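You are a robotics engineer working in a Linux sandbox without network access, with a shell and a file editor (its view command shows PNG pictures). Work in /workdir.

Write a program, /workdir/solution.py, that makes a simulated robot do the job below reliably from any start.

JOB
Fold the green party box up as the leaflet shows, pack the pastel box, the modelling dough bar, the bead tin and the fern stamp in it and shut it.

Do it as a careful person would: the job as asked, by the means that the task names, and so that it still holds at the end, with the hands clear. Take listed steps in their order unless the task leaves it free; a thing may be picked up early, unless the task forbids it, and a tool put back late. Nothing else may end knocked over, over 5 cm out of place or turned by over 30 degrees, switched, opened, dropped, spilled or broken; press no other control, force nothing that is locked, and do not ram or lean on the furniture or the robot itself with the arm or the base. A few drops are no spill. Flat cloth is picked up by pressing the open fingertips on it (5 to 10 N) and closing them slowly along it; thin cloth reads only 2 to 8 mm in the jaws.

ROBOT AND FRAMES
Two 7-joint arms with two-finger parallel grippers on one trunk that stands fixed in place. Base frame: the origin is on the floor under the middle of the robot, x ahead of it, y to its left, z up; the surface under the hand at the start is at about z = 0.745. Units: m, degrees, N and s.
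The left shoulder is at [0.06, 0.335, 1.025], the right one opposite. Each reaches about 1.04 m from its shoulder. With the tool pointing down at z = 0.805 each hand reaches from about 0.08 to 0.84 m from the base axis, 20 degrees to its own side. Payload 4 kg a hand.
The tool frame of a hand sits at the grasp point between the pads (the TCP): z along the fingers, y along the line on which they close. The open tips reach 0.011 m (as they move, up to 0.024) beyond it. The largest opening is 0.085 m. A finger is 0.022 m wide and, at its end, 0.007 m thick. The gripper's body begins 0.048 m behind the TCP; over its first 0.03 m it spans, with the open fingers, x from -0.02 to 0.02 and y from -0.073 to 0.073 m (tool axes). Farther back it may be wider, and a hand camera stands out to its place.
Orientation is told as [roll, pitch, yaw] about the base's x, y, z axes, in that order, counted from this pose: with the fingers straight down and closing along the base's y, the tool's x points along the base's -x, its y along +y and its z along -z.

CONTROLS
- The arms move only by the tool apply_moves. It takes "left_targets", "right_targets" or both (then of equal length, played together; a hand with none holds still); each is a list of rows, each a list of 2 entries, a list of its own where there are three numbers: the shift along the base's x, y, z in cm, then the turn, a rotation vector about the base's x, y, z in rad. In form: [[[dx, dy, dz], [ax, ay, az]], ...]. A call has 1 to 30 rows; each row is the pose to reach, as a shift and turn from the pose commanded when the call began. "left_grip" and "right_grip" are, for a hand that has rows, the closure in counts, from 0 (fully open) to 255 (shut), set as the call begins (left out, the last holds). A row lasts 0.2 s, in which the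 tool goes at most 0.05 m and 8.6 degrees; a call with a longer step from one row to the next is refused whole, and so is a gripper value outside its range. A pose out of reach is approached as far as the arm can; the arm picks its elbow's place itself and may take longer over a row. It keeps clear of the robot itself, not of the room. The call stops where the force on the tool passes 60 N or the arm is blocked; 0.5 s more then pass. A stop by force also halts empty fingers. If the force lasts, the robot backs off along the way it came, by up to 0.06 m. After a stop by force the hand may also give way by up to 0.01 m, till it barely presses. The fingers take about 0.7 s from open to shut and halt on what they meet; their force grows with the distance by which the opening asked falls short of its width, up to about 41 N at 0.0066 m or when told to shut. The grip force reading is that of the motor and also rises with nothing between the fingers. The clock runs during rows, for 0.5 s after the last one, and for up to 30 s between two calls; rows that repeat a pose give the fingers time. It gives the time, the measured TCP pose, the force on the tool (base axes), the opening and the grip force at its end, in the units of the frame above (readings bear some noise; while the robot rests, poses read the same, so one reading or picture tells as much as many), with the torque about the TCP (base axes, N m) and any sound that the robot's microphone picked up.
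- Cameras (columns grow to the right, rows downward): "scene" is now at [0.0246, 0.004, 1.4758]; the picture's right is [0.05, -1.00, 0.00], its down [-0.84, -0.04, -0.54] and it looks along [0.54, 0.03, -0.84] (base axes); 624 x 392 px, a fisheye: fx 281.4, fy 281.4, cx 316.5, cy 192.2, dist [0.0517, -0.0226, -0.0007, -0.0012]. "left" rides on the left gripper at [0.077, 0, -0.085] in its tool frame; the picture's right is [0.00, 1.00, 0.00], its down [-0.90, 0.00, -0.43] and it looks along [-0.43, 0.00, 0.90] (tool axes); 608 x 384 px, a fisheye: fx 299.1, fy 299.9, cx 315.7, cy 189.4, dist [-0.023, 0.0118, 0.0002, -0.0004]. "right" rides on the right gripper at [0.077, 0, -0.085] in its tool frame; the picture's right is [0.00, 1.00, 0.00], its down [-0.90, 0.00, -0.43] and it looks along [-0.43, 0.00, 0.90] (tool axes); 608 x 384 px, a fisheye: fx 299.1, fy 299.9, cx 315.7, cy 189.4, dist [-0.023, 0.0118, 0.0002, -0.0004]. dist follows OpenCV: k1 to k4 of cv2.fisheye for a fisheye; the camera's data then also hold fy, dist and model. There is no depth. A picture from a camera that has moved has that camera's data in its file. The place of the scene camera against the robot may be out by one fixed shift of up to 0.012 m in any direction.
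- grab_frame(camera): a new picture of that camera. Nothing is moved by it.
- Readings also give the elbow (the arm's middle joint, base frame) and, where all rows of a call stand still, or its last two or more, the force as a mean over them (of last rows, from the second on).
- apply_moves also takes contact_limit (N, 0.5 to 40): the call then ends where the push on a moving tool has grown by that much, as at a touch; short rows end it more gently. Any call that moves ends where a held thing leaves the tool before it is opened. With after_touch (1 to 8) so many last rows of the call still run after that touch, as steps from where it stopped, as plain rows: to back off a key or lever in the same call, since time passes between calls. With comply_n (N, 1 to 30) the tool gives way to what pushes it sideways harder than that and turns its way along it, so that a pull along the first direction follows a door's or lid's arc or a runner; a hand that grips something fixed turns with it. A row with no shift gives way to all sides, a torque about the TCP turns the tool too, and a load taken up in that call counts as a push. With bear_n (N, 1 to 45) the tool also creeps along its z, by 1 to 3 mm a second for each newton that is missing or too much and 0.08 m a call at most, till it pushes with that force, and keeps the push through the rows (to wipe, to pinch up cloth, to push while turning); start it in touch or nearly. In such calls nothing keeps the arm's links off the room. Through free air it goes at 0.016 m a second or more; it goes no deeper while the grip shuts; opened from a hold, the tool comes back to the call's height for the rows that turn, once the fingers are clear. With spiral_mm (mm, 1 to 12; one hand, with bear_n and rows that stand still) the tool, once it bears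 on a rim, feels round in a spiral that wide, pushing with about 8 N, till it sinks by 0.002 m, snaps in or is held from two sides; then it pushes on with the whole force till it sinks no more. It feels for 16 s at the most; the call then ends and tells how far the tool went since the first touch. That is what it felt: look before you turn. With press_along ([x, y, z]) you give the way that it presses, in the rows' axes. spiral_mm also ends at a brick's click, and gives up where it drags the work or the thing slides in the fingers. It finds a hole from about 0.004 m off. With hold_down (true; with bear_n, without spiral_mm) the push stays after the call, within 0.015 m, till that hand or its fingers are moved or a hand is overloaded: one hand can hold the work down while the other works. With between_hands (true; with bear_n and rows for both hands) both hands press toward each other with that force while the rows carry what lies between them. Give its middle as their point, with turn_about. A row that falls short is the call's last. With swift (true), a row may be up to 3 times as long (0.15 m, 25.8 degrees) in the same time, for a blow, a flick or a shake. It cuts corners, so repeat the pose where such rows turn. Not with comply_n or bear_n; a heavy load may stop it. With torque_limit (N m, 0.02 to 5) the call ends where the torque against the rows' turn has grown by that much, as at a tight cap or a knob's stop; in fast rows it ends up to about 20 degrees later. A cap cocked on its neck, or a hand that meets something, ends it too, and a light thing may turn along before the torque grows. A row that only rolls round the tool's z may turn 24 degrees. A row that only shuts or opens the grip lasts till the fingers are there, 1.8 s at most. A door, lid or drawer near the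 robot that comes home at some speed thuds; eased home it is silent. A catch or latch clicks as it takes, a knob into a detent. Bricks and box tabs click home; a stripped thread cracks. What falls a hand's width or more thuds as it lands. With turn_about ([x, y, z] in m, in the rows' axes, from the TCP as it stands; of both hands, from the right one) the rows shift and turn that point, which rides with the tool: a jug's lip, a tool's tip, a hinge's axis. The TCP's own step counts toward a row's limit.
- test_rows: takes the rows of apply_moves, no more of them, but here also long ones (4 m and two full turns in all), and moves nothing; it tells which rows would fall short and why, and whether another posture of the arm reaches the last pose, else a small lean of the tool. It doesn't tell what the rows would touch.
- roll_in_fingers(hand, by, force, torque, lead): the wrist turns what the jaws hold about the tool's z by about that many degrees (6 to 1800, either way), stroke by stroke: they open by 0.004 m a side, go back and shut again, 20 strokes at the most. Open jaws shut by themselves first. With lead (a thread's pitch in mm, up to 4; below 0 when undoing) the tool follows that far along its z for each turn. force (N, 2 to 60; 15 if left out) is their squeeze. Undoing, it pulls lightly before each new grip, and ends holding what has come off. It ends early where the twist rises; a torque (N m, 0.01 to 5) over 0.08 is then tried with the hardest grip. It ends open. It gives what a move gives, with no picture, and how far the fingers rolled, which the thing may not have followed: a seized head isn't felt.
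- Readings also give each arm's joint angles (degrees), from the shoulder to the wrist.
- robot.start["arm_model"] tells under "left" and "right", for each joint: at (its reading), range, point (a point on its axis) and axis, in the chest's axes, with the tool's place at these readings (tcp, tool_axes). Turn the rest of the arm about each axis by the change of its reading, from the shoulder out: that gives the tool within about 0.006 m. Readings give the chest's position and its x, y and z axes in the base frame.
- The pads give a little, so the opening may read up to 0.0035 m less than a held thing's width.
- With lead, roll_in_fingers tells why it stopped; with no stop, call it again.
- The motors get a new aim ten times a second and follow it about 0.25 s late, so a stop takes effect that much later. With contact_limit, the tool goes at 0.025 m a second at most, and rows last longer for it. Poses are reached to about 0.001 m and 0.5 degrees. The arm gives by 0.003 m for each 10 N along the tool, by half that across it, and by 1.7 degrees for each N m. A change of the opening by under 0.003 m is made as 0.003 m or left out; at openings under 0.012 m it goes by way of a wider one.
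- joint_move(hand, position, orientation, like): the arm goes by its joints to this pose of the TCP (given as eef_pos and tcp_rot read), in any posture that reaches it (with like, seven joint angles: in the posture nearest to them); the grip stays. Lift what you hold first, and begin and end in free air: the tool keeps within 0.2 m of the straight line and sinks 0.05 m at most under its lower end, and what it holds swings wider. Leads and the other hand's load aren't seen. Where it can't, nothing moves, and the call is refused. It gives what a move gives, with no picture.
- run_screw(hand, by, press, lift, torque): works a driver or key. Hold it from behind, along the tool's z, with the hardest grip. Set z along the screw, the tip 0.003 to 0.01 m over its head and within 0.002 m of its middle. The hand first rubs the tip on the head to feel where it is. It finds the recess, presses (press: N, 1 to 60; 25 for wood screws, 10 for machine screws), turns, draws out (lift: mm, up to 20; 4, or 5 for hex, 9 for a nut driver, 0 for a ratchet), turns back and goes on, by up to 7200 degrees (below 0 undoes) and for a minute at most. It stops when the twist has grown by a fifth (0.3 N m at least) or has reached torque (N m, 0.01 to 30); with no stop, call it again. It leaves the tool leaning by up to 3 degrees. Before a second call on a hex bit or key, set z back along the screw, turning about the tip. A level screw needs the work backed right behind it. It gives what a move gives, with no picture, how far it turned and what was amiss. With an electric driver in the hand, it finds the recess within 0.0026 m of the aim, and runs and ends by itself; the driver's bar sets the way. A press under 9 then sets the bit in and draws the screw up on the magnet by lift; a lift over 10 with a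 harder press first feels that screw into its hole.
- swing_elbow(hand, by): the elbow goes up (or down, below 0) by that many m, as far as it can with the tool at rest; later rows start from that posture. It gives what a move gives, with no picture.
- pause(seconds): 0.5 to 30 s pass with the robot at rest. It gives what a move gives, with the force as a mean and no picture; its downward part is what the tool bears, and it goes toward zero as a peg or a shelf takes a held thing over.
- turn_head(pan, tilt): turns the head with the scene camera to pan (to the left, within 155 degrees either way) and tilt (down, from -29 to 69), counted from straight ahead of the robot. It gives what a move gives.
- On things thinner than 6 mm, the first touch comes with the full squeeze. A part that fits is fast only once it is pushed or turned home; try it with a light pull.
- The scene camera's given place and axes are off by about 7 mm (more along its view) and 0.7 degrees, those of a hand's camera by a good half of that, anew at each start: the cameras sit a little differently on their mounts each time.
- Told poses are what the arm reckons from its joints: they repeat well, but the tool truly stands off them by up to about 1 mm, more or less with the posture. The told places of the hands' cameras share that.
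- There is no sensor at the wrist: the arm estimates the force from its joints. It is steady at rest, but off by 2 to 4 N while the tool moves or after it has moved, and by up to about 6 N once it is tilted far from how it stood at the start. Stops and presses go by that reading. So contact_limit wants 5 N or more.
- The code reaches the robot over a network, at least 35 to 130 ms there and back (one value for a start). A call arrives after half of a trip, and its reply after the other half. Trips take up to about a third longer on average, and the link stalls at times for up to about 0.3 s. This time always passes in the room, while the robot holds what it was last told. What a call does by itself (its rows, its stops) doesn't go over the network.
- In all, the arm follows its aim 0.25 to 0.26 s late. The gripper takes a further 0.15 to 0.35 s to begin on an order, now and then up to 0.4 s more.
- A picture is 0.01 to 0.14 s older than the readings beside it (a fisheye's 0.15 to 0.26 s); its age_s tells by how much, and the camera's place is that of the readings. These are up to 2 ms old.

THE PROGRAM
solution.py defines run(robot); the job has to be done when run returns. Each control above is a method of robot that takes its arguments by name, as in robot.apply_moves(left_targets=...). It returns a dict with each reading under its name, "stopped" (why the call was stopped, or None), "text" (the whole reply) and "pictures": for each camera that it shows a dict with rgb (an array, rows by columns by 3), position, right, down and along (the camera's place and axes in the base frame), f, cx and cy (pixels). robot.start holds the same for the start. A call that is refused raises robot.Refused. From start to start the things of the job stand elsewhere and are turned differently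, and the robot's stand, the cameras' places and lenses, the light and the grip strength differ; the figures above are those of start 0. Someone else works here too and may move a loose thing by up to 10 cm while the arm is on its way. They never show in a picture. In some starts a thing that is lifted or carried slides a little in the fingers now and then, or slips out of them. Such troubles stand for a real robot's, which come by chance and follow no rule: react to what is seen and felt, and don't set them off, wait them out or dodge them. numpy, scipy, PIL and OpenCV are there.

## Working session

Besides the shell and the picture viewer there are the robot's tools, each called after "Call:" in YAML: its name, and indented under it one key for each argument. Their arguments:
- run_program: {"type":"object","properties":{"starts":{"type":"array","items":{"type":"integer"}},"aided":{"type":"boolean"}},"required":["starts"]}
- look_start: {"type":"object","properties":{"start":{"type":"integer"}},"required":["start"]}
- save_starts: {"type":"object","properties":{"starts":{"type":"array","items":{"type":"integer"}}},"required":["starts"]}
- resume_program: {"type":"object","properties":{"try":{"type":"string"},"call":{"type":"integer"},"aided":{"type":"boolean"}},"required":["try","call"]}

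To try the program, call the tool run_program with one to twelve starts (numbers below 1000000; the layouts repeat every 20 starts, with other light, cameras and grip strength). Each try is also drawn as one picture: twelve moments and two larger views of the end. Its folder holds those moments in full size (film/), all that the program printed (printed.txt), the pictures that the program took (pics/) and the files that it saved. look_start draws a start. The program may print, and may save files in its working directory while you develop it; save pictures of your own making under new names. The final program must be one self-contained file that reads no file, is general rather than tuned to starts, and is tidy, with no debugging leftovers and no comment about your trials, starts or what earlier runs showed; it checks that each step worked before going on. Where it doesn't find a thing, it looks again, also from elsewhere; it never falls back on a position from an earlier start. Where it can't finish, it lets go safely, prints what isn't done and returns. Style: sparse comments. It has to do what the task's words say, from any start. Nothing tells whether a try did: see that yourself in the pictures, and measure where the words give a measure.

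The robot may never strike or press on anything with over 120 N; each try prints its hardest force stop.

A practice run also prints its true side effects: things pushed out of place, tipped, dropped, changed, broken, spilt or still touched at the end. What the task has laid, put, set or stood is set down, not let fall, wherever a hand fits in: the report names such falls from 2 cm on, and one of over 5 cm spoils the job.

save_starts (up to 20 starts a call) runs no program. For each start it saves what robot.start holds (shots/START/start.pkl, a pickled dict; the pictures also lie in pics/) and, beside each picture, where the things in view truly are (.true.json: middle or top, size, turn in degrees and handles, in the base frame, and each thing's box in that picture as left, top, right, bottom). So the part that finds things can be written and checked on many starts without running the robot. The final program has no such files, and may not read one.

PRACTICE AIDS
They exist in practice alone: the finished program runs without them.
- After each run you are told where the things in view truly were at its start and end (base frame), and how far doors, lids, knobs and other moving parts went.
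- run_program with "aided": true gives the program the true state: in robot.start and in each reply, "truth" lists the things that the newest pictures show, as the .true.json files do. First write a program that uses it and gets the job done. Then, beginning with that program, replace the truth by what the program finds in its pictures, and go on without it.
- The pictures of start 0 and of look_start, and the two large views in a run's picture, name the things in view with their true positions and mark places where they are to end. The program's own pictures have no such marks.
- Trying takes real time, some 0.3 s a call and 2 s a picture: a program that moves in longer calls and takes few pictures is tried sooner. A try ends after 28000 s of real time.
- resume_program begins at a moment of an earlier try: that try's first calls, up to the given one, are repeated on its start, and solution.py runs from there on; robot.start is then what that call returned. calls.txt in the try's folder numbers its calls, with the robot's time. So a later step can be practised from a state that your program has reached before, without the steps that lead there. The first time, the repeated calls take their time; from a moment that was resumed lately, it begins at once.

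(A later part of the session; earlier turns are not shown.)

```bash
cd /workdir; wc -l dev/*.py; ls runs | tail -5
```

```text
   21 dev/base0.py
   11 dev/cam.py
   83 dev/geo.py
   18 dev/grip.py
   16 dev/kin.py
   66 dev/lab.py
  137 dev/lab2.py
   11 dev/layouts.py
   28 dev/ortho.py
  115 dev/steps.py
  128 dev/steps_prefold.py
  125 dev/steps_v1.py
   16 dev/tops.py
  775 total
036_start19
037_start19
038_start19
039_start19
040_start19
```

```bash
cd /workdir; cat dev/lab2.py
```

```text
import numpy as np, json, pickle, time
from scipy.spatial.transform import Rotation as Rot
np.set_printoptions(precision=1, suppress=True, linewidth=200)
DOWN = np.diag([-1.0, 1.0, -1.0])
TABLE=0.745
def rpy(r,p,y): return Rot.from_euler('xyz',[r,p,y],degrees=True).as_matrix()@DOWN
def rot(axis,deg): return Rot.from_rotvec(np.array(axis,float)/np.linalg.norm(axis)*np.radians(deg)).as_matrix()
def sin(d): return np.sin(np.radians(d))
def cos(d): return np.cos(np.radians(d))
def tool(cam,lu=0,lv=0):
    """camera azimuth from +u, wrist leaning by lu toward +u and lv toward +v (deg)"""
    return Rot.from_rotvec(np.radians([-lv,lu,0])).as_matrix()@rot([0,0,1],cam+180)@DOWN
LOG=open('log.txt','w')
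def print(*a):
    LOG.write(' '.join(str(x) for x in a)+'\n'); LOG.flush()
SHORT={'front wall':'F','back wall':'B','lid':'L','tuck flap':'T'}
for s_,c_ in(('left','l'),('right','r')):
    for n_,k_ in(('front ear','fe'),('back ear','be'),('outer wall','o'),('wall top','t'),('inner wall','i'),('lid wing','w')): SHORT[s_+' '+n_]=c_+k_
class Frame:
    def __init__(s,x,y,yaw):
        s.R=rot([0,0,1],yaw); s.o=np.array([x,y,TABLE]); s.yaw=yaw
    def p(s,q): return s.o+s.R@np.array(q,float)/1000
    def inv(s,p): return (np.array(p)-s.o)@s.R*1000
    def pose(s,q,R,off=(0,0,24)):
        R=s.R@R; return s.p(q)-R@np.array(off,float)/1000,R
SIDE={'left':1,'right':-1}
def shoulder(h): return np.array([0.06,0.335*SIDE[h],1.025])
def posture(h,pose,swivel=40):
    p,R=pose; k=SIDE[h]; a,b=0.4208,0.3144
    d=p-0.3095*R[:,2]-shoulder(h); n=np.linalg.norm(d); d/=n; n=min(n,a+b-1e-4)
    out=np.cross([0,0,k],d); out/=np.linalg.norm(out); up=np.cross(d,out)*k
    side=up*cos(swivel)+out*sin(swivel)
    c=(a*a+n*n-b*b)/(2*a*n); z=d*c+side*np.sqrt(1-c*c); y=np.cross(side,d)
    U=np.column_stack([np.cross(y,z),y,z]); q4=np.degrees(np.arccos((n*n-a*a-b*b)/(2*a*b)))
    q1,q2,q3=Rot.from_matrix(U).as_euler('ZYZ',degrees=True)
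    q5,q6,q7=Rot.from_matrix((U@rot([0,1,0],q4)).T@R@np.diag([-1,-1,1])).as_euler('ZYZ',degrees=True)
    return [float(v) for v in(-k*q1,q2,k*q3,q4,k*q5,q6,k*q7)], shoulder(h)+a*z
class Bot:
    def swivel(s,h):
        p,R=s.pose(h); k=SIDE[h]; d=p-0.3095*R[:,2]-shoulder(h); d/=np.linalg.norm(d)
        out=np.cross([0,0,k],d); out/=np.linalg.norm(out); up=np.cross(d,out)*k; e=np.array(s.last[h+'_elbow'])-shoulder(h)
        return np.degrees(np.arctan2(e@out,e@up))
    def place(s,h,pose,grip=None,swivel=40):
        return s.jump(h,pose,grip,like=posture(h,pose,swivel)[0])
    def __init__(s, robot):
        s.r=robot; s.last=robot.start; s.T=robot.start.get('truth',[]); s.F=None; s.A={}
        s.cmd={h:s.pose(h) for h in('left','right')}
    def pose(s,h): return np.array(s.last[h+'_eef_pos']), rpy(*s.last[h+'_tcp_rot'])
    def take(s,r):
        s.last=r; s.T=r.get('truth',s.T); return r
    def dense(s,h,way,step):
        out=[]; p0,Ra=s.cmd[h]
        for p,R in way:
            rv=Rot.from_matrix(R@Ra.T).as_rotvec()
            n=int(max(1,np.ceil(np.linalg.norm(p-p0)/step*1000),np.ceil(np.degrees(np.linalg.norm(rv))/8)))
            out+=[(p0+(p-p0)*k/n,Rot.from_rotvec(rv*k/n).as_matrix()@Ra) for k in range(1,n+1)]
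            p0,Ra=p,R
        return out
    def move(s,left=None,right=None,step=40,lg=None,rg=None,**kw):
        ways={h:w for h,w in(('left',left),('right',right)) if w}
        if len(ways)==2 and len(left)==len(right):
            pts={h:[] for h in ways}; keep=dict(s.cmd)
            for k in range(len(left)):
                d={h:s.dense(h,[ways[h][k]],step) for h in ways}; n=max(map(len,d.values()))
                for h in ways:
                    (p0,Ra),(p,R)=s.cmd[h],ways[h][k]; rv=Rot.from_matrix(R@Ra.T).as_rotvec()
                    pts[h]+=[(p0+(p-p0)*j/n,Rot.from_rotvec(rv*j/n).as_matrix()@Ra) for j in range(1,n+1)]; s.cmd[h]=ways[h][k]
            s.cmd=keep
        else: pts={h:s.dense(h,w,step) for h,w in ways.items()}
        n=max(map(len,pts.values()))
        for h in pts: pts[h]+=[pts[h][-1]]*(n-len(pts[h]))
        i=0
        while i<n:
            a={}
            for h in pts:
                p0,Ra=s.cmd[h]
                a[h+'_targets']=[[list((p-p0)*100),list(Rot.from_matrix(R@Ra.T).as_rotvec())] for p,R in pts[h][i:i+20]]
                g=lg if h=='left' else rg
                if g is not None: a[h+'_grip']=int(g)
            s.take(s.r.apply_moves(**a,**kw))
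            if s.last['stopped'] and 'left the tool' in s.last['stopped']:
                for h in pts: s.cmd[h]=s.pose(h)
                k=i+int(s.last['stopped'].split('row ')[1].split()[0].strip(':'))-1
                print('  (left the tool)')
                return s.move(**{h:pts[h][k:] for h in pts},step=step,**kw)
            bad=False
            for h in pts:
                goal=pts[h][i:i+20][-1]; p,R=s.pose(h)
                e=np.linalg.norm(p-goal[0])*1000; ang=np.degrees(Rot.from_matrix(R@goal[1].T).magnitude())
                f=np.linalg.norm(s.last[h+'_force'])
                off=s.last['stopped'] or e>5+f*0.9 or ang>3+f*0.1
                s.cmd[h]=(p,R) if off or 'bear_n' in kw else goal
                if off: s.say(h,f'  !!{e:.1f}mm {ang:.1f}deg'); bad=True
            if bad: break
            i+=20
        return s.last
    def go(s,h,way,grip=None,**kw):
        if isinstance(way,tuple): way=[way]
        return s.move(**{h:way,h[0]+'g':grip},**kw)
    def up(s,h,dz,**kw): return s.go(h,(s.cmd[h][0]+[0,0,dz/1000],s.cmd[h][1]),**kw)
    def jump(s,h,pose,grip=None,**kw):
        p,R=pose; e=Rot.from_matrix(R@DOWN).as_euler('xyz',degrees=True)
        s.take(s.r.joint_move(hand=h,position=[float(x) for x in p],orientation=[float(x) for x in e],**kw))
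        s.cmd[h]=s.pose(h)
        return s.go(h,pose,grip=grip)
    def wait(s,t):
        while t>0: s.take(s.r.pause(seconds=min(30,t))); t-=30
    def extra(s):
        return [l.replace('the force on the tool changed by as much as was asked; the commanded pose now lies on the row\'s line, as far along as the tool got','touch') for l in s.last['text'].split('\n') if l and not l.startswith(('left','right','chest','head','clock'))]
    def say(s,h,tag='',off=(0,0,24)):
        L=s.last; p,R=s.pose(h); F=s.F
        print(tag,h[0],F.inv(p+R@np.array(off)/1000),'F',np.array(L[h+'_force'])@F.R,'w',round(L[h+'_width']*1000,1),'q',*[round(q) for q in L[h+'_joint angles']],'sw',round(s.swivel(h)),*s.extra())
    def look(s,cam='scene'):
        s.T=s.r.grab_frame(camera=cam)['truth']
    def angles(s):
        d={SHORT[t['name'][16:]]:t['now'] for t in s.T if 'now' in t}; s.A.update(d); return d
    def box(s): return [t for t in s.T if t['name']=='green party box'][0]
    def locate(s):
        t=s.box(); o=np.array(t['centre'][:2]); yaw=t['yaw']
        ax=[np.degrees(np.arctan2(p['axis'][1],p['axis'][0])) for p in s.T if p['name'].endswith(('front wall','back wall','outer wall'))]
        if ax: yaw+=np.mean([(a-yaw+45)%90-45 for a in ax]+[0])
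        s.F=Frame(*o,yaw); return s.F
    def show(s,tag='',h=None):
        t=s.box(); d=s.F.inv(t['centre']); x=''
        if h:
            p,R=s.pose(h); x=f"{s.F.inv(p+R[:,2]*0.024)} F{np.array(s.last[h+'_force'])@s.F.R}"
        print(tag,x,f"| d({d[0]:.0f},{d[1]:.0f},{d[2]:.0f},{t['yaw']-s.F.yaw:.0f}) tilt{t['tilt']}",' '.join(f'{k}={v:.0f}' for k,v in sorted(s.angles().items()) if abs(v)>1.5),*s.extra())
FRONT,BACK=-90,90

def hold(b,h,at,R,force=30,high=100,brace=(0,0),w=85):
    O=(0,0,tipz(w)); F=b.F
    b.go(h,[F.pose((*at,high),R,O),F.pose((*at,20),R,O)],grip=counts(w)); f0=np.array(b.last[h+'_force'])@F.R
    q=np.array([*at,0.]); want=np.array([*brace,force])
    for k in range(5):
        b.go(h,F.pose(q,R,O),step=4); f=np.array(b.last[h+'_force'])@F.R-f0; b.say(h,'hold %s'%q,O)
        if f[2]>force-4 and np.linalg.norm((f-want)[:2])<3: break
        q-=(want-f)/[2.2,2.2,3.2]*[k>0,k>0,1 if k else .6]
```

```bash
cd /workdir; cat dev/steps.py; echo ------; sed -n '/^def run/,$p' solution.py
```

```text
S=(-11,0,24)
def tipz(w): return float(np.interp(w,[0,20,42,64,85],[24,23.8,22,17.8,11]))
def counts(w): return int(round(255*(1-w/85)))
def padpose(b,cam,out,w,lean):
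    out=np.array(out,float); R=tool(cam,*(out*lean)); off=(0,np.sign(R[:2,1]@out)*w/2,tipz(w))
    return lambda q:b.F.pose(q,R,off),off
def grab_edge(b,h,pad,L,push,grip=None):
    """pad(r,z) -> pose; returns the arc that keeps the push"""
    F=b.F; at=pad; o=at(0,0)[0]; out=(at(1000,0)[0]-o)
    now=lambda:((b.pose(h)[0]-o)@out*1000,(b.pose(h)[0]-o)[2]*1000)
    b.go(h,[at(L+8,50),at(L+8,10)],grip=grip); b.go(h,at(L+8,-1),step=4); z0=now()[1]; f0=np.array(b.last[h+'_force'])@out
    r=L-push/1.8-1
    for k in range(3):
        b.go(h,[at(r,z0-1.2)] if k else [at(L+8,z0-1.2),at(r,z0-1.2)],step=2.5); f=np.array(b.last[h+'_force'])@out-f0; L1,z=now(); print('push r %.1f edge %.1f z %.1f z0 %.1f f %.1f'%(r,L1,z,z0,f))
        if f>push-1.5: break
        r-=(push-f)/1.6
    bite=L1-r
    return lambda t,fade=1:at((L1-bite*fade)*cos(t),z0-.5+(L1-bite*fade/2)*sin(t))
def padat(b,cam,hinge,out,w=42,lean=6,side=0):
    hinge,out=np.array(hinge,float),np.array(out,float)
    R=tool(cam,*(out*lean+np.array([out[1],-out[0]])*side)); off=(0,np.sign(R[:2,1]@out)*w/2,tipz(w))
    return lambda r,z:b.F.pose((*(hinge+out*r),z),R,off)
START=(0,2,4,7,10,14,18,22)
def break_back(b):
    F=b.locate(); h='right'; R=tool(BACK,0,12)
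    b.place('left',F.pose((-30,90,150),R))
    b.place(h,F.pose((30,-125,120),tool(180)),grip=128)
    hold(b,'left',(-30,90),R,35,brace=(0,3)); b.look(); F=b.locate()
    at=padat(b,180,(30,61.5),(0,-1)); arc=grab_edge(b,h,at,181,10,counts(42))
    b.go(h,[arc(t) for t in (0,1,2,3.5,5,7,9,12,15,18,22,26,30,35,40,45,50,55,60,65)],step=16); b.show(65,h); b.wait(2)
    b.go(h,[arc(t) for t in range(60,14,-5)]+[at(195,45),at(200,140)],step=20); b.show('down',h)
    b.up('left',30,step=5); b.up('left',130); b.look(); F=b.locate(); b.show('broken')
def front(b,top=156,w=12):
    F=b.F; h='right'
    hold(b,'left',(-15,14),tool(BACK,0,8),42,high=150,brace=(0,6)); b.look(); F=b.locate(); b.show()
    at=padat(b,180,(25,-61.5),(0,-1),lean=8); arc=grab_edge(b,h,at,58,19,counts(42))
    b.go(h,[arc(t) for t in START+(27,32,38,44,50,56)],step=12); b.show(56,h)
    b.go(h,[arc(t) for t in range(48,25,-8)]+[at(68,25),at(75,70)],step=12); b.look(); F=b.locate(); b.show('broken',h)
    R=tool(FRONT,15,-20); u=72
    arc=lambda t,r:F.pose((u,-61.5-r*cos(t)-1.5*sin(t),r*sin(t)+1.5),R,S)
    b.go(h,[F.pose((u,-135,70),R,S)],grip=255); b.go(h,[F.pose((u,-127,9),R,S)],step=20); b.show('off',h)
    b.go(h,[F.pose((u,-114,9),R,S),F.pose((u,-108,13),R,S),F.pose((u,-101,22),R,S),arc(50,46),arc(60,46),arc(75,46),arc(90,46)],step=6); b.show(90,h)
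    b.go(h,[arc(t,47) for t in np.linspace(100,135,4)],step=7); b.show(135,h)
    b.go(h,[arc(t,49) for t in np.linspace(140,top,4)],step=4); b.show(top,h); b.say(h)
    for k in range(3): b.wait(w/3); b.show('held',h)
    b.go(h,[arc(t,46) for t in (140,120,105,90,75)]+[F.pose((u,-100,50),R,S),F.pose((u,-110,130),R,S)],step=10); b.show('free',h)
def raise_back(b,top=156,w=12,u=55):
    F=b.F; R=tool(BACK); L=230.5; h='left'
    b.go('right',[F.pose((150,-90,130),tool(200)),F.pose((188,-40,120),tool(120)),F.pose((188,0,110),tool(30))],grip=0)
    hold(b,'right',(190,0),tool(30,10,0),38)
    b.up(h,30,step=5); b.go(h,[F.pose((0,14,200),tool(BACK)),F.pose((u,290,180),tool(BACK))],grip=255)
    b.look(); F=b.locate(); b.show(); t0=b.A['B']
    def arc(t,r,lean=0): return F.pose((u,61.5+r*cos(t)+1.5*sin(t),r*sin(t)+1.5),tool(BACK,0,lean),S)
    def edge(t,over,lean=0): return F.pose((u,61.5+(L-np.interp(t-t0,[5,20],[3,1]))*cos(t),L*sin(t)),tool(BACK,0,lean),(-11,0,24-over))
    b.go(h,[F.pose((u,61.5+L*cos(t0-6)+6,L*sin(t0)+30),R,S),F.pose((u,61.5+L*cos(t0-6)+6,max(1,L*sin(t0)-35)),R,S)])
    b.go(h,[edge(t,min(L*sin(t),25),max(0,t-45)*0.7) for t in np.linspace(t0-3,88,18)],step=18); b.show(88,h)
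    b.go(h,[arc(88,200,30),arc(88,72,30)],step=20); b.show('slid',h)
    b.go(h,[arc(t,72,max(10,30-(t-88))) for t in np.linspace(93,135,7)],step=9); b.show(135,h)
    b.go(h,[arc(t,72,min(30,max(10,118-t))) for t in(120,105,90,76)]+[arc(72,48,30)],step=9); b.show('again',h)
    b.go(h,[arc(t,48,min(30,max(5,118-t))) for t in np.linspace(80,135,7)],step=7); b.show(135,h)
    b.go(h,[arc(t,50,5) for t in np.linspace(140,top,4)],step=4); b.show(top,h)
    for k in range(3): b.wait(w/3); b.show('held',h)
    b.go(h,[arc(t,48,max(5,120-t)) for t in range(145,84,-10)]+[F.pose((u,125,150),tool(BACK,0,15),S),F.pose((u,160,250),R,S)],step=12); b.look(); b.show('free')
TIP=np.array([(x,y,z) for x0,y0,z in((11,6.5,24),(8,13,17),(11,6.5,-10),(8,13,-10)) for x in(x0,-x0) for y in(y0,-y0)],float)
def touch(q,n,R):
    """tool offset so that the shut fingertips touch the plane through q with normal n"""
    gap=-((TIP-[0,0,24])@R.T@n).min(); return np.array(q,float)+np.array(n)*gap
def earpose(k,e,th,r=48,up=0):
    d=np.array([k*cos(th),-e*sin(th),0]); n=np.array([k*sin(th),e*cos(th),0])
    if e>0: c,lu,lv=[np.interp(th,[-40,0,55,90,120,165],x) for x in([15,15,10,10,10,10],[36,36,36,30,20,12],[0,0,-5,-11,-17,-26])]
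    else: c,lu,lv=10,np.interp(th,[-40,60],[0,8]),np.interp(th,[-40,0,60,130,165],[2,-3,-6,-6,-1])
    R=tool(-90-k*c,k*lu,lv)
    return touch(np.array([95*k,61.5*e,14.5-1.5*e+up])+d*r+n*1.5,n,R),R
def ear(b,h,e,top=150,w=0):
    k=-SIDE[h]; F=b.F; P=lambda *a:F.pose(*earpose(k,e,*a))
    if e>0: b.go(h,[P(0,105,90),P(0,105,3),P(-22,95),P(-38,62),P(-38)],grip=255,step=30)
    else: b.go(h,[P(-45,50,90),P(-45,50)],grip=255,step=30)
    t=-30
    for mid in (30,90,130):
        b.go(h,[P(x) for x in range(t,mid+1,10)],step=10); b.show(mid,h); t=mid+10
    b.go(h,[P(x) for x in np.linspace(t,top,4)],step=6); b.show(top,h); b.say(h)
    if w: b.wait(w); b.show('held',h)
    b.go(h,[P(x) for x in np.linspace(top,75,7)]+[P(68,62,5),P(68,75,80)],step=15); b.show('free',h)
def nudge(b,h):
    k=-SIDE[h]; F=b.F; R=tool(FRONT,k*5)
    b.go(h,[F.pose((k*70,-102,100),R),F.pose((k*70,-102,42),R)],step=30); b.go(h,F.pose((k*70,-72.5,42),R),step=5); b.show('nudge',h)
    b.go(h,[F.pose((k*70,-95,45),R),F.pose((k*70,-95,100),R)],step=30); R=tool(-90-k*20,k*33,0)
    b.go(h,[F.pose((k*170,0,135),R),F.pose((k*170,125,135),R),F.pose((k*125,125,135),R)],step=30)
    b.go(h,F.pose((k*125,70,135),R),step=10); b.show('nudge',h)
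    b.go(h,[F.pose((k*125,100,135),R),F.pose((k*175,100,135),R),F.pose((k*190,0,135),R)],step=30); b.show('free',h)
def side(b,h):
    k=-SIDE[h]; F=b.F
    def fing(u,z,w,lean,y):
        R=tool(FRONT,k*lean); return F.pose((k*u,0,z),R,(0,np.sign(R[0,1])*k*y,tipz(w)))
    b.go(h,F.pose((k*200,0,120),tool(FRONT,k*6)),grip=128); b.look(h); F=b.locate()
    at=padat(b,FRONT,(k*161,0),(k,0)); arc=grab_edge(b,h,at,60,10)
    b.go(h,[arc(t) for t in START+(27,32,38,45,52)],step=12); b.show(52,h)
    b.go(h,[arc(t) for t in range(46,26,-6)]+[at(68,27),at(68,6)],step=15); b.show('rest',h)
    rad=lambda t:np.interp(t,[3,24],[117,112])
    arc=lambda t:at(rad(t)*cos(t)+1.5*sin(t)-62.7,rad(t)*sin(t))
    b.go(h,[arc(t) for t in range(3,86,4)],step=12); b.show(84,h)
    b.go(h,[arc(t) for t in range(78,40,-6)],step=15); b.show('down',h)
    w=25; inn=lambda u,z,lean=35:fing(u,z,w,lean,-w/2)
    b.go(h,[fing(190,125,42,6,21),inn(215,120,10)],step=20); b.go(h,[inn(222,110,20),inn(222,60,25)],grip=counts(w),step=20); b.show('under',h); b.say(h)
    for way in([(200,60,30),(170,78),(140,88)],[(117,85),(102,82),(92,79)],[(84,73)],[(80,65)],[(79,58)]):
        b.go(h,[inn(*x) for x in way],step=8); b.show(way[-1],h)
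    b.say(h)
    outer=lambda u,z,w,lean:fing(u,z,w,lean,w/2)
    for z,w,lean in((40,25,30),(36,25,25),(33,22,18),(30,19,12),(26,15,4),(20,12,0),(14,12,0)):
        b.go(h,outer(100.3,z,w,lean),grip=counts(w),step=4); b.show('z%d w%d'%(z,w),h)
        if b.last[h+'_force'][2]>35: break
    b.go(h,[b.cmd[h]]*2,grip=255); b.show('shut',h); b.say(h)
    b.go(h,[b.cmd[h]]*2,grip=counts(30)); b.show('open',h)
    b.up(h,100,step=15); b.show('up',h); b.look(h); b.show()
def lift(b,h,dz=120): b.up(h,25,step=6); b.up(h,dz-25)
------
def run(robot):
    b=Bot(robot); h='left'; k=-1; b.look(h); F=b.locate(); b.show('start',h)
    def fing(u,z,w,lean,y):
        R=tool(FRONT,k*lean); return F.pose((k*u,0,z),R,(0,np.sign(R[0,1])*k*y,tipz(w)))
    outer=lambda u,z,w,lean:fing(u,z,w,lean,w/2)
    b.cmd[h]=outer(100.3,40,25,30)
    for z,w,lean in((35,30,20),(27,34,10),(20,34,3),(20,26,1),(20,19,0),(20,13,0)):
        b.go(h,outer(100.3,z,w,lean),grip=counts(w),step=4); b.show('z%d w%d'%(z,w),h)
    b.go(h,[b.cmd[h]]*2,grip=255); b.show('shut',h); b.say(h)
    b.go(h,[b.cmd[h]]*2,grip=counts(30)); b.show('open',h)
    b.up(h,100,step=15); b.show('up',h); b.look(h); b.show()
```

```bash
cd /workdir; ./L; tail -15 runs/040_start19/calls.txt | cut -c1-200; ls runs/040_start19/pics runs/040_start19/film; cat dev/geo.py
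```

```text
/workdir/runs/040_start19/
start [-88.6  -0.5  45.9] F[ 2.2 -1.   5.3] | d(0,0,1,-0) tilt0 B=86 F=87 lbe=89 lfe=89 li=28 lo=89 lt=94 rbe=83 rfe=83
z35 w30 [-85.7  -0.5  38.3] F[ 1.9 -1.8  3.3] | d(0,0,1,-0) tilt0 B=86 F=87 lbe=89 lfe=89 li=31 lo=88 lt=97 rbe=83 rfe=83
z27 w34 [-83.5  -0.4  28. ] F[ 0.4 -0.5  3.8] | d(0,0,1,-0) tilt0 B=86 F=87 lbe=89 lfe=89 li=41 lo=88 lt=98 rbe=83 rfe=83
z20 w34 [-83.4  -0.1  18. ] F[2.2 1.1 3.1] | d(0,0,1,-0) tilt0 B=86 F=87 lbe=89 lfe=89 li=50 lo=89 lt=98 rbe=83 rfe=83
z20 w26 [-87.5  -0.7  18.2] F[ 1.6 -0.2  1.4] | d(0,0,1,-0) tilt0 B=86 F=87 lbe=89 lfe=89 li=60 lo=89 lt=98 rbe=83 rfe=83
z20 w19 [-89.    0.   18.7] F[ 6.  -1.2  1.9] | d(0,0,1,-0) tilt0 B=86 F=87 lbe=89 lfe=89 li=68 lo=89 lt=94 rbe=83 rfe=83
z20 w13 [-92.2  -0.1  20.2] F[ 5.7 -1.5  4.9] | d(-1,0,1,-0) tilt0 B=86 F=87 lbe=89 lfe=90 li=94 lo=89 lt=76 rbe=83 rfe=83
shut [-95.5  -0.1  20.1] F[ 2.2 -1.3  4.2] | d(-1,0,1,-0) tilt0 B=86 F=87 lbe=90 lfe=90 li=109 lo=90 lt=71 rbe=83 rfe=83
 l [-95.5  -0.1  20.1] F [ 2.2 -1.3  4.2] w 9.2 q -37 61 -73 117 70 63 101 sw 59
open [-95.4  -0.4  20.5] F[ 1.7 -0.6  0.1] | d(-1,0,1,-0) tilt0 B=86 F=87 lbe=90 lfe=90 li=102 lo=90 lt=77 rbe=83 rfe=83
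up [-94.3  -0.4 118.1] F[ 1.4  0.9 -0.9] | d(-1,0,1,-0) tilt0 B=86 F=87 lfe=90 li=101 lo=90 lt=78 rbe=83 rfe=83
  | d(-1,0,1,-0) tilt0 B=86 F=87 lfe=90 li=101 lo=90 lt=78 rbe=83 rfe=83
142 321.4 s apply_moves
143 322.4 s apply_moves
144 323.2 s apply_moves
145 324.1 s apply_moves
146 324.2 s grab_frame
147 325.5 s apply_moves
148 326.7 s apply_moves
149 328.0 s apply_moves
150 329.3 s apply_moves
151 330.7 s apply_moves
152 332.0 s apply_moves
153 334.0 s apply_moves
154 335.9 s apply_moves
155 337.9 s apply_moves
156 338.1 s grab_frame
runs/040_start19/film:
00_166s.png
01_176s.png
02_189s.png
03_211s.png
04_225s.png
05_238s.png
06_251s.png
07_265s.png
08_279s.png
09_311s.png
10_328s.png
11_338s.png

runs/040_start19/pics:
182_left.json
182_left.png
193_left.json
193_left.png
import sys,cv2
exec(open('/workdir/dev/lab2.py').read().replace("LOG=open('log.txt','w')","LOG=sys.stdout"))
from scipy.spatial import cKDTree
def sym(p): return p+[(-u,v) for u,v in p[::-1]]
def mir(p): return [(-u,v) for u,v in p]
P={'base':(None,None,sym([(98.3,-61.5),(98.3,61.5)])),
 'F':('base',((0,-61.5),(-1,0)),sym([(95,-119.5),(95,-61.5)])),
 'B':('base',((0,61.5),(1,0)),sym([(95,61.5),(95,120.5)])),
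 'L':('B',((0,120.5),(1,0)),sym([(87.3,120.5),(87.3,240.5)])),
 'T':('L',((0,240.5),(1,0)),sym([(82,240.5),(82,275),(77,287),(65,292)]))}
for s,k in(('r',1),('l',-1)):
    m=(lambda p:p) if k>0 else mir
    ear=[(95,64),(152,64),(152,101),(128,115),(95,117)]
    P[s+'be']=('B',((95*k,0),(0,-k)),m(ear)); P[s+'fe']=('F',((95*k,0),(0,-k)),m([(u,-v) for u,v in ear]))
    P[s+'o']=('base',((98.3*k,0),(0,-k)),m([(98.3,-61.5),(157.5,-61.5),(157.5,61.5),(98.3,61.5)]))
    P[s+'t']=(s+'o',((157.5*k,0),(0,-k)),m([(157.5,-58),(164.7,-58),(164.7,58),(157.5,58)]))
    P[s+'i']=(s+'t',((164.7*k,0),(0,-k)),m([(164.7,-58),(221,-55),(221,55),(164.7,58)]))
    P[s+'w']=('L',((87.3*k,0),(0,-k)),m([(87.3,122),(100,126),(112,136),(125,154),(136,175),(136,214),(87.3,231)]))
def frames(A):
    T={}
    for n,(par,h,poly) in P.items():
        if par is None: T[n]=(np.eye(3),np.array([0,0,1.5])); continue
        R,t=T[par]; o=np.array([*h[0],0.]); D=rot([*h[1],0],A.get(n,0))
        T[n]=(R@D,R@(o-D@o)+t)
    return T
def box(x0,x1,y0,y1,z0,z1,d=3):
    g=np.stack(np.meshgrid(*[np.linspace(a,b,max(2,int((b-a)/d)+1)) for a,b in((x0,x1),(y0,y1),(z0,z1))]),-1).reshape(-1,3)
    return g[(g==g.min(0)).any(1)|(g==g.max(0)).any(1)]
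def link(a,b,r,hx):
    return np.vstack([box(-hx,hx,y-r,y+r,z-r*.7,z+r*.7,4) for y,z in np.linspace(a,b,12)])
def tipz(w): return np.interp(w,[0,20,42,64,85],[24,23.8,22,17.8,11])
def gripper(w):
    t=tipz(w); h=w/2; parts={}
    ky,kz=np.interp(w,[0,42,85],[56,62,63]),np.interp(w,[0,42,85],[-66,-72,-78])
    for k in(1,-1):
        f=lambda g:g*[1,k,1]
        parts['pad%+d'%k]=f(box(-11,11,h,h+6.5,t-37,t,2))
        parts['fing%+d'%k]=f(np.vstack([box(-8,8,h+6.5,h+13,t-40,t-6),box(-13,13,h+2,h+31,t-54,t-44)]))
        parts['knu%+d'%k]=f(np.vstack([link((h+25,t-50),(ky,kz),7,13),link((h+7,t-48),(12,-75),5,13),link((ky,kz),(32,-90),7,13),link(((h+7)*.7+3.6,(t-48)*.7-22),(12,-75),5,19)]))
    a=np.linspace(0,6.28,48)
    cyl=lambda r,z0,z1:np.array([(r*np.cos(q),r*np.sin(q),z) for q in a for z in np.arange(z0,z1,6)])
    parts['palm']=box(-19,19,-36,36,-95,-50,5)
    parts['body']=np.vstack([cyl(37,-150,-95),cyl(47,-330,-150)])
    parts['cam']=np.vstack([box(66,96,-14,14,-116,-87),box(36,70,-12,12,-125,-112)]); parts['block']=box(-57,-32,-16,16,-135,-84)
    return parts
def world(pose,w): return {n:g@pose[1].T+pose[0] for n,g in gripper(w).items()}
def bp(q,R,off=(0,0,24)): return np.array(q,float)-R@np.array(off,float),R
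def pdist(pts,poly):
    poly=np.array(poly,float); q=pts[:,:2]; d=np.full(len(q),1e9); ins=np.zeros(len(q),bool)
    for a,b in zip(poly,np.roll(poly,-1,0)):
        e=b-a; t=np.clip((q-a)@e/(e@e),0,1); d=np.minimum(d,np.linalg.norm(q-a-t[:,None]*e,axis=1))
        ins^=((a[1]>q[:,1])!=(b[1]>q[:,1]))&(q[:,0]<a[0]+(q[:,1]-a[1])*e[0]/(e[1]+1e-12))
    z=np.abs(pts[:,2])-1.5
    return np.where(ins,z,np.hypot(d,np.maximum(z,0)))
FR=[Frame(.45,.13,-90),Frame(.45,.25,-90),Frame(.45,.33,-75)]
def chk(tag,A,lim=6,sw=40,**hands):
    T=frames(A); out=[]; W={}
    for h,(pose,w) in hands.items():
        W[h]=world(pose,w); s=[]
        for n,(R,t) in T.items():
            d={k:pdist((g-t)@R,P[n][2]).min() for k,g in W[h].items()}
            s+=[f'{n}/{k}:{v:.0f}' for k,v in d.items() if v<lim and not(n=='base' and k[:3] in('pad','fin'))]
        s+=[f'table/{k}:{g[:,2].min():.0f}' for k,g in W[h].items() if g[:,2].min()<lim+3 and k[:3] not in('pad','fin')]
        for F in FR:
            wp=(F.p(pose[0]),F.R@pose[1]); q,_=posture(h,wp,sw); n=np.linalg.norm(wp[0]-.3095*wp[1][:,2]-shoulder(h))
            if n>.728 or q[3]>142 or q[5]>113 or abs(q[6])>170: s.append(f'[y{F.o[1]} d={n:.3f} q4={q[3]:.0f} q6={q[5]:.0f} q7={q[6]:.0f}]')
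        out.append(h[0]+': '+' '.join(s))
    if len(W)==2:
        a,b=[np.vstack(list(x.values())) for x in W.values()]; out.append('hands %.0f'%cKDTree(a).query(b)[0].min())
    print(tag,'|',' | '.join(out))
def draw(A,views=((0,89),(0,5),(90,5),(-35,30)),s=1.1,size=400,centre=(0,0,70),**hands):
    T=frames(A); ims=[]
    for az,el in views:
        V=(rot([0,0,1],az)@rot([1,0,0],90-el)).T; im=np.full((size,size,3),255,np.uint8)
        pr=lambda X:(((X-centre)@V.T)[:,:2]*[s,-s]+size/2).astype(np.int32)
        for (h,(pose,w)),c in zip(hands.items(),((200,60,60),(60,60,200))):
            for g in world(pose,w).values():
                for x,y in pr(g):
                    if 0<=x<size and 0<=y<size: im[y,x]=c
        for n,(R,t) in T.items(): cv2.polylines(im,[pr(np.c_[P[n][2],np.zeros(len(P[n][2]))]@R.T+t)],True,(0,140,0),1,cv2.LINE_AA)
        ims.append(im)
    return np.hstack(ims)
S=(-11,0,24); O=(0,0,11)
```

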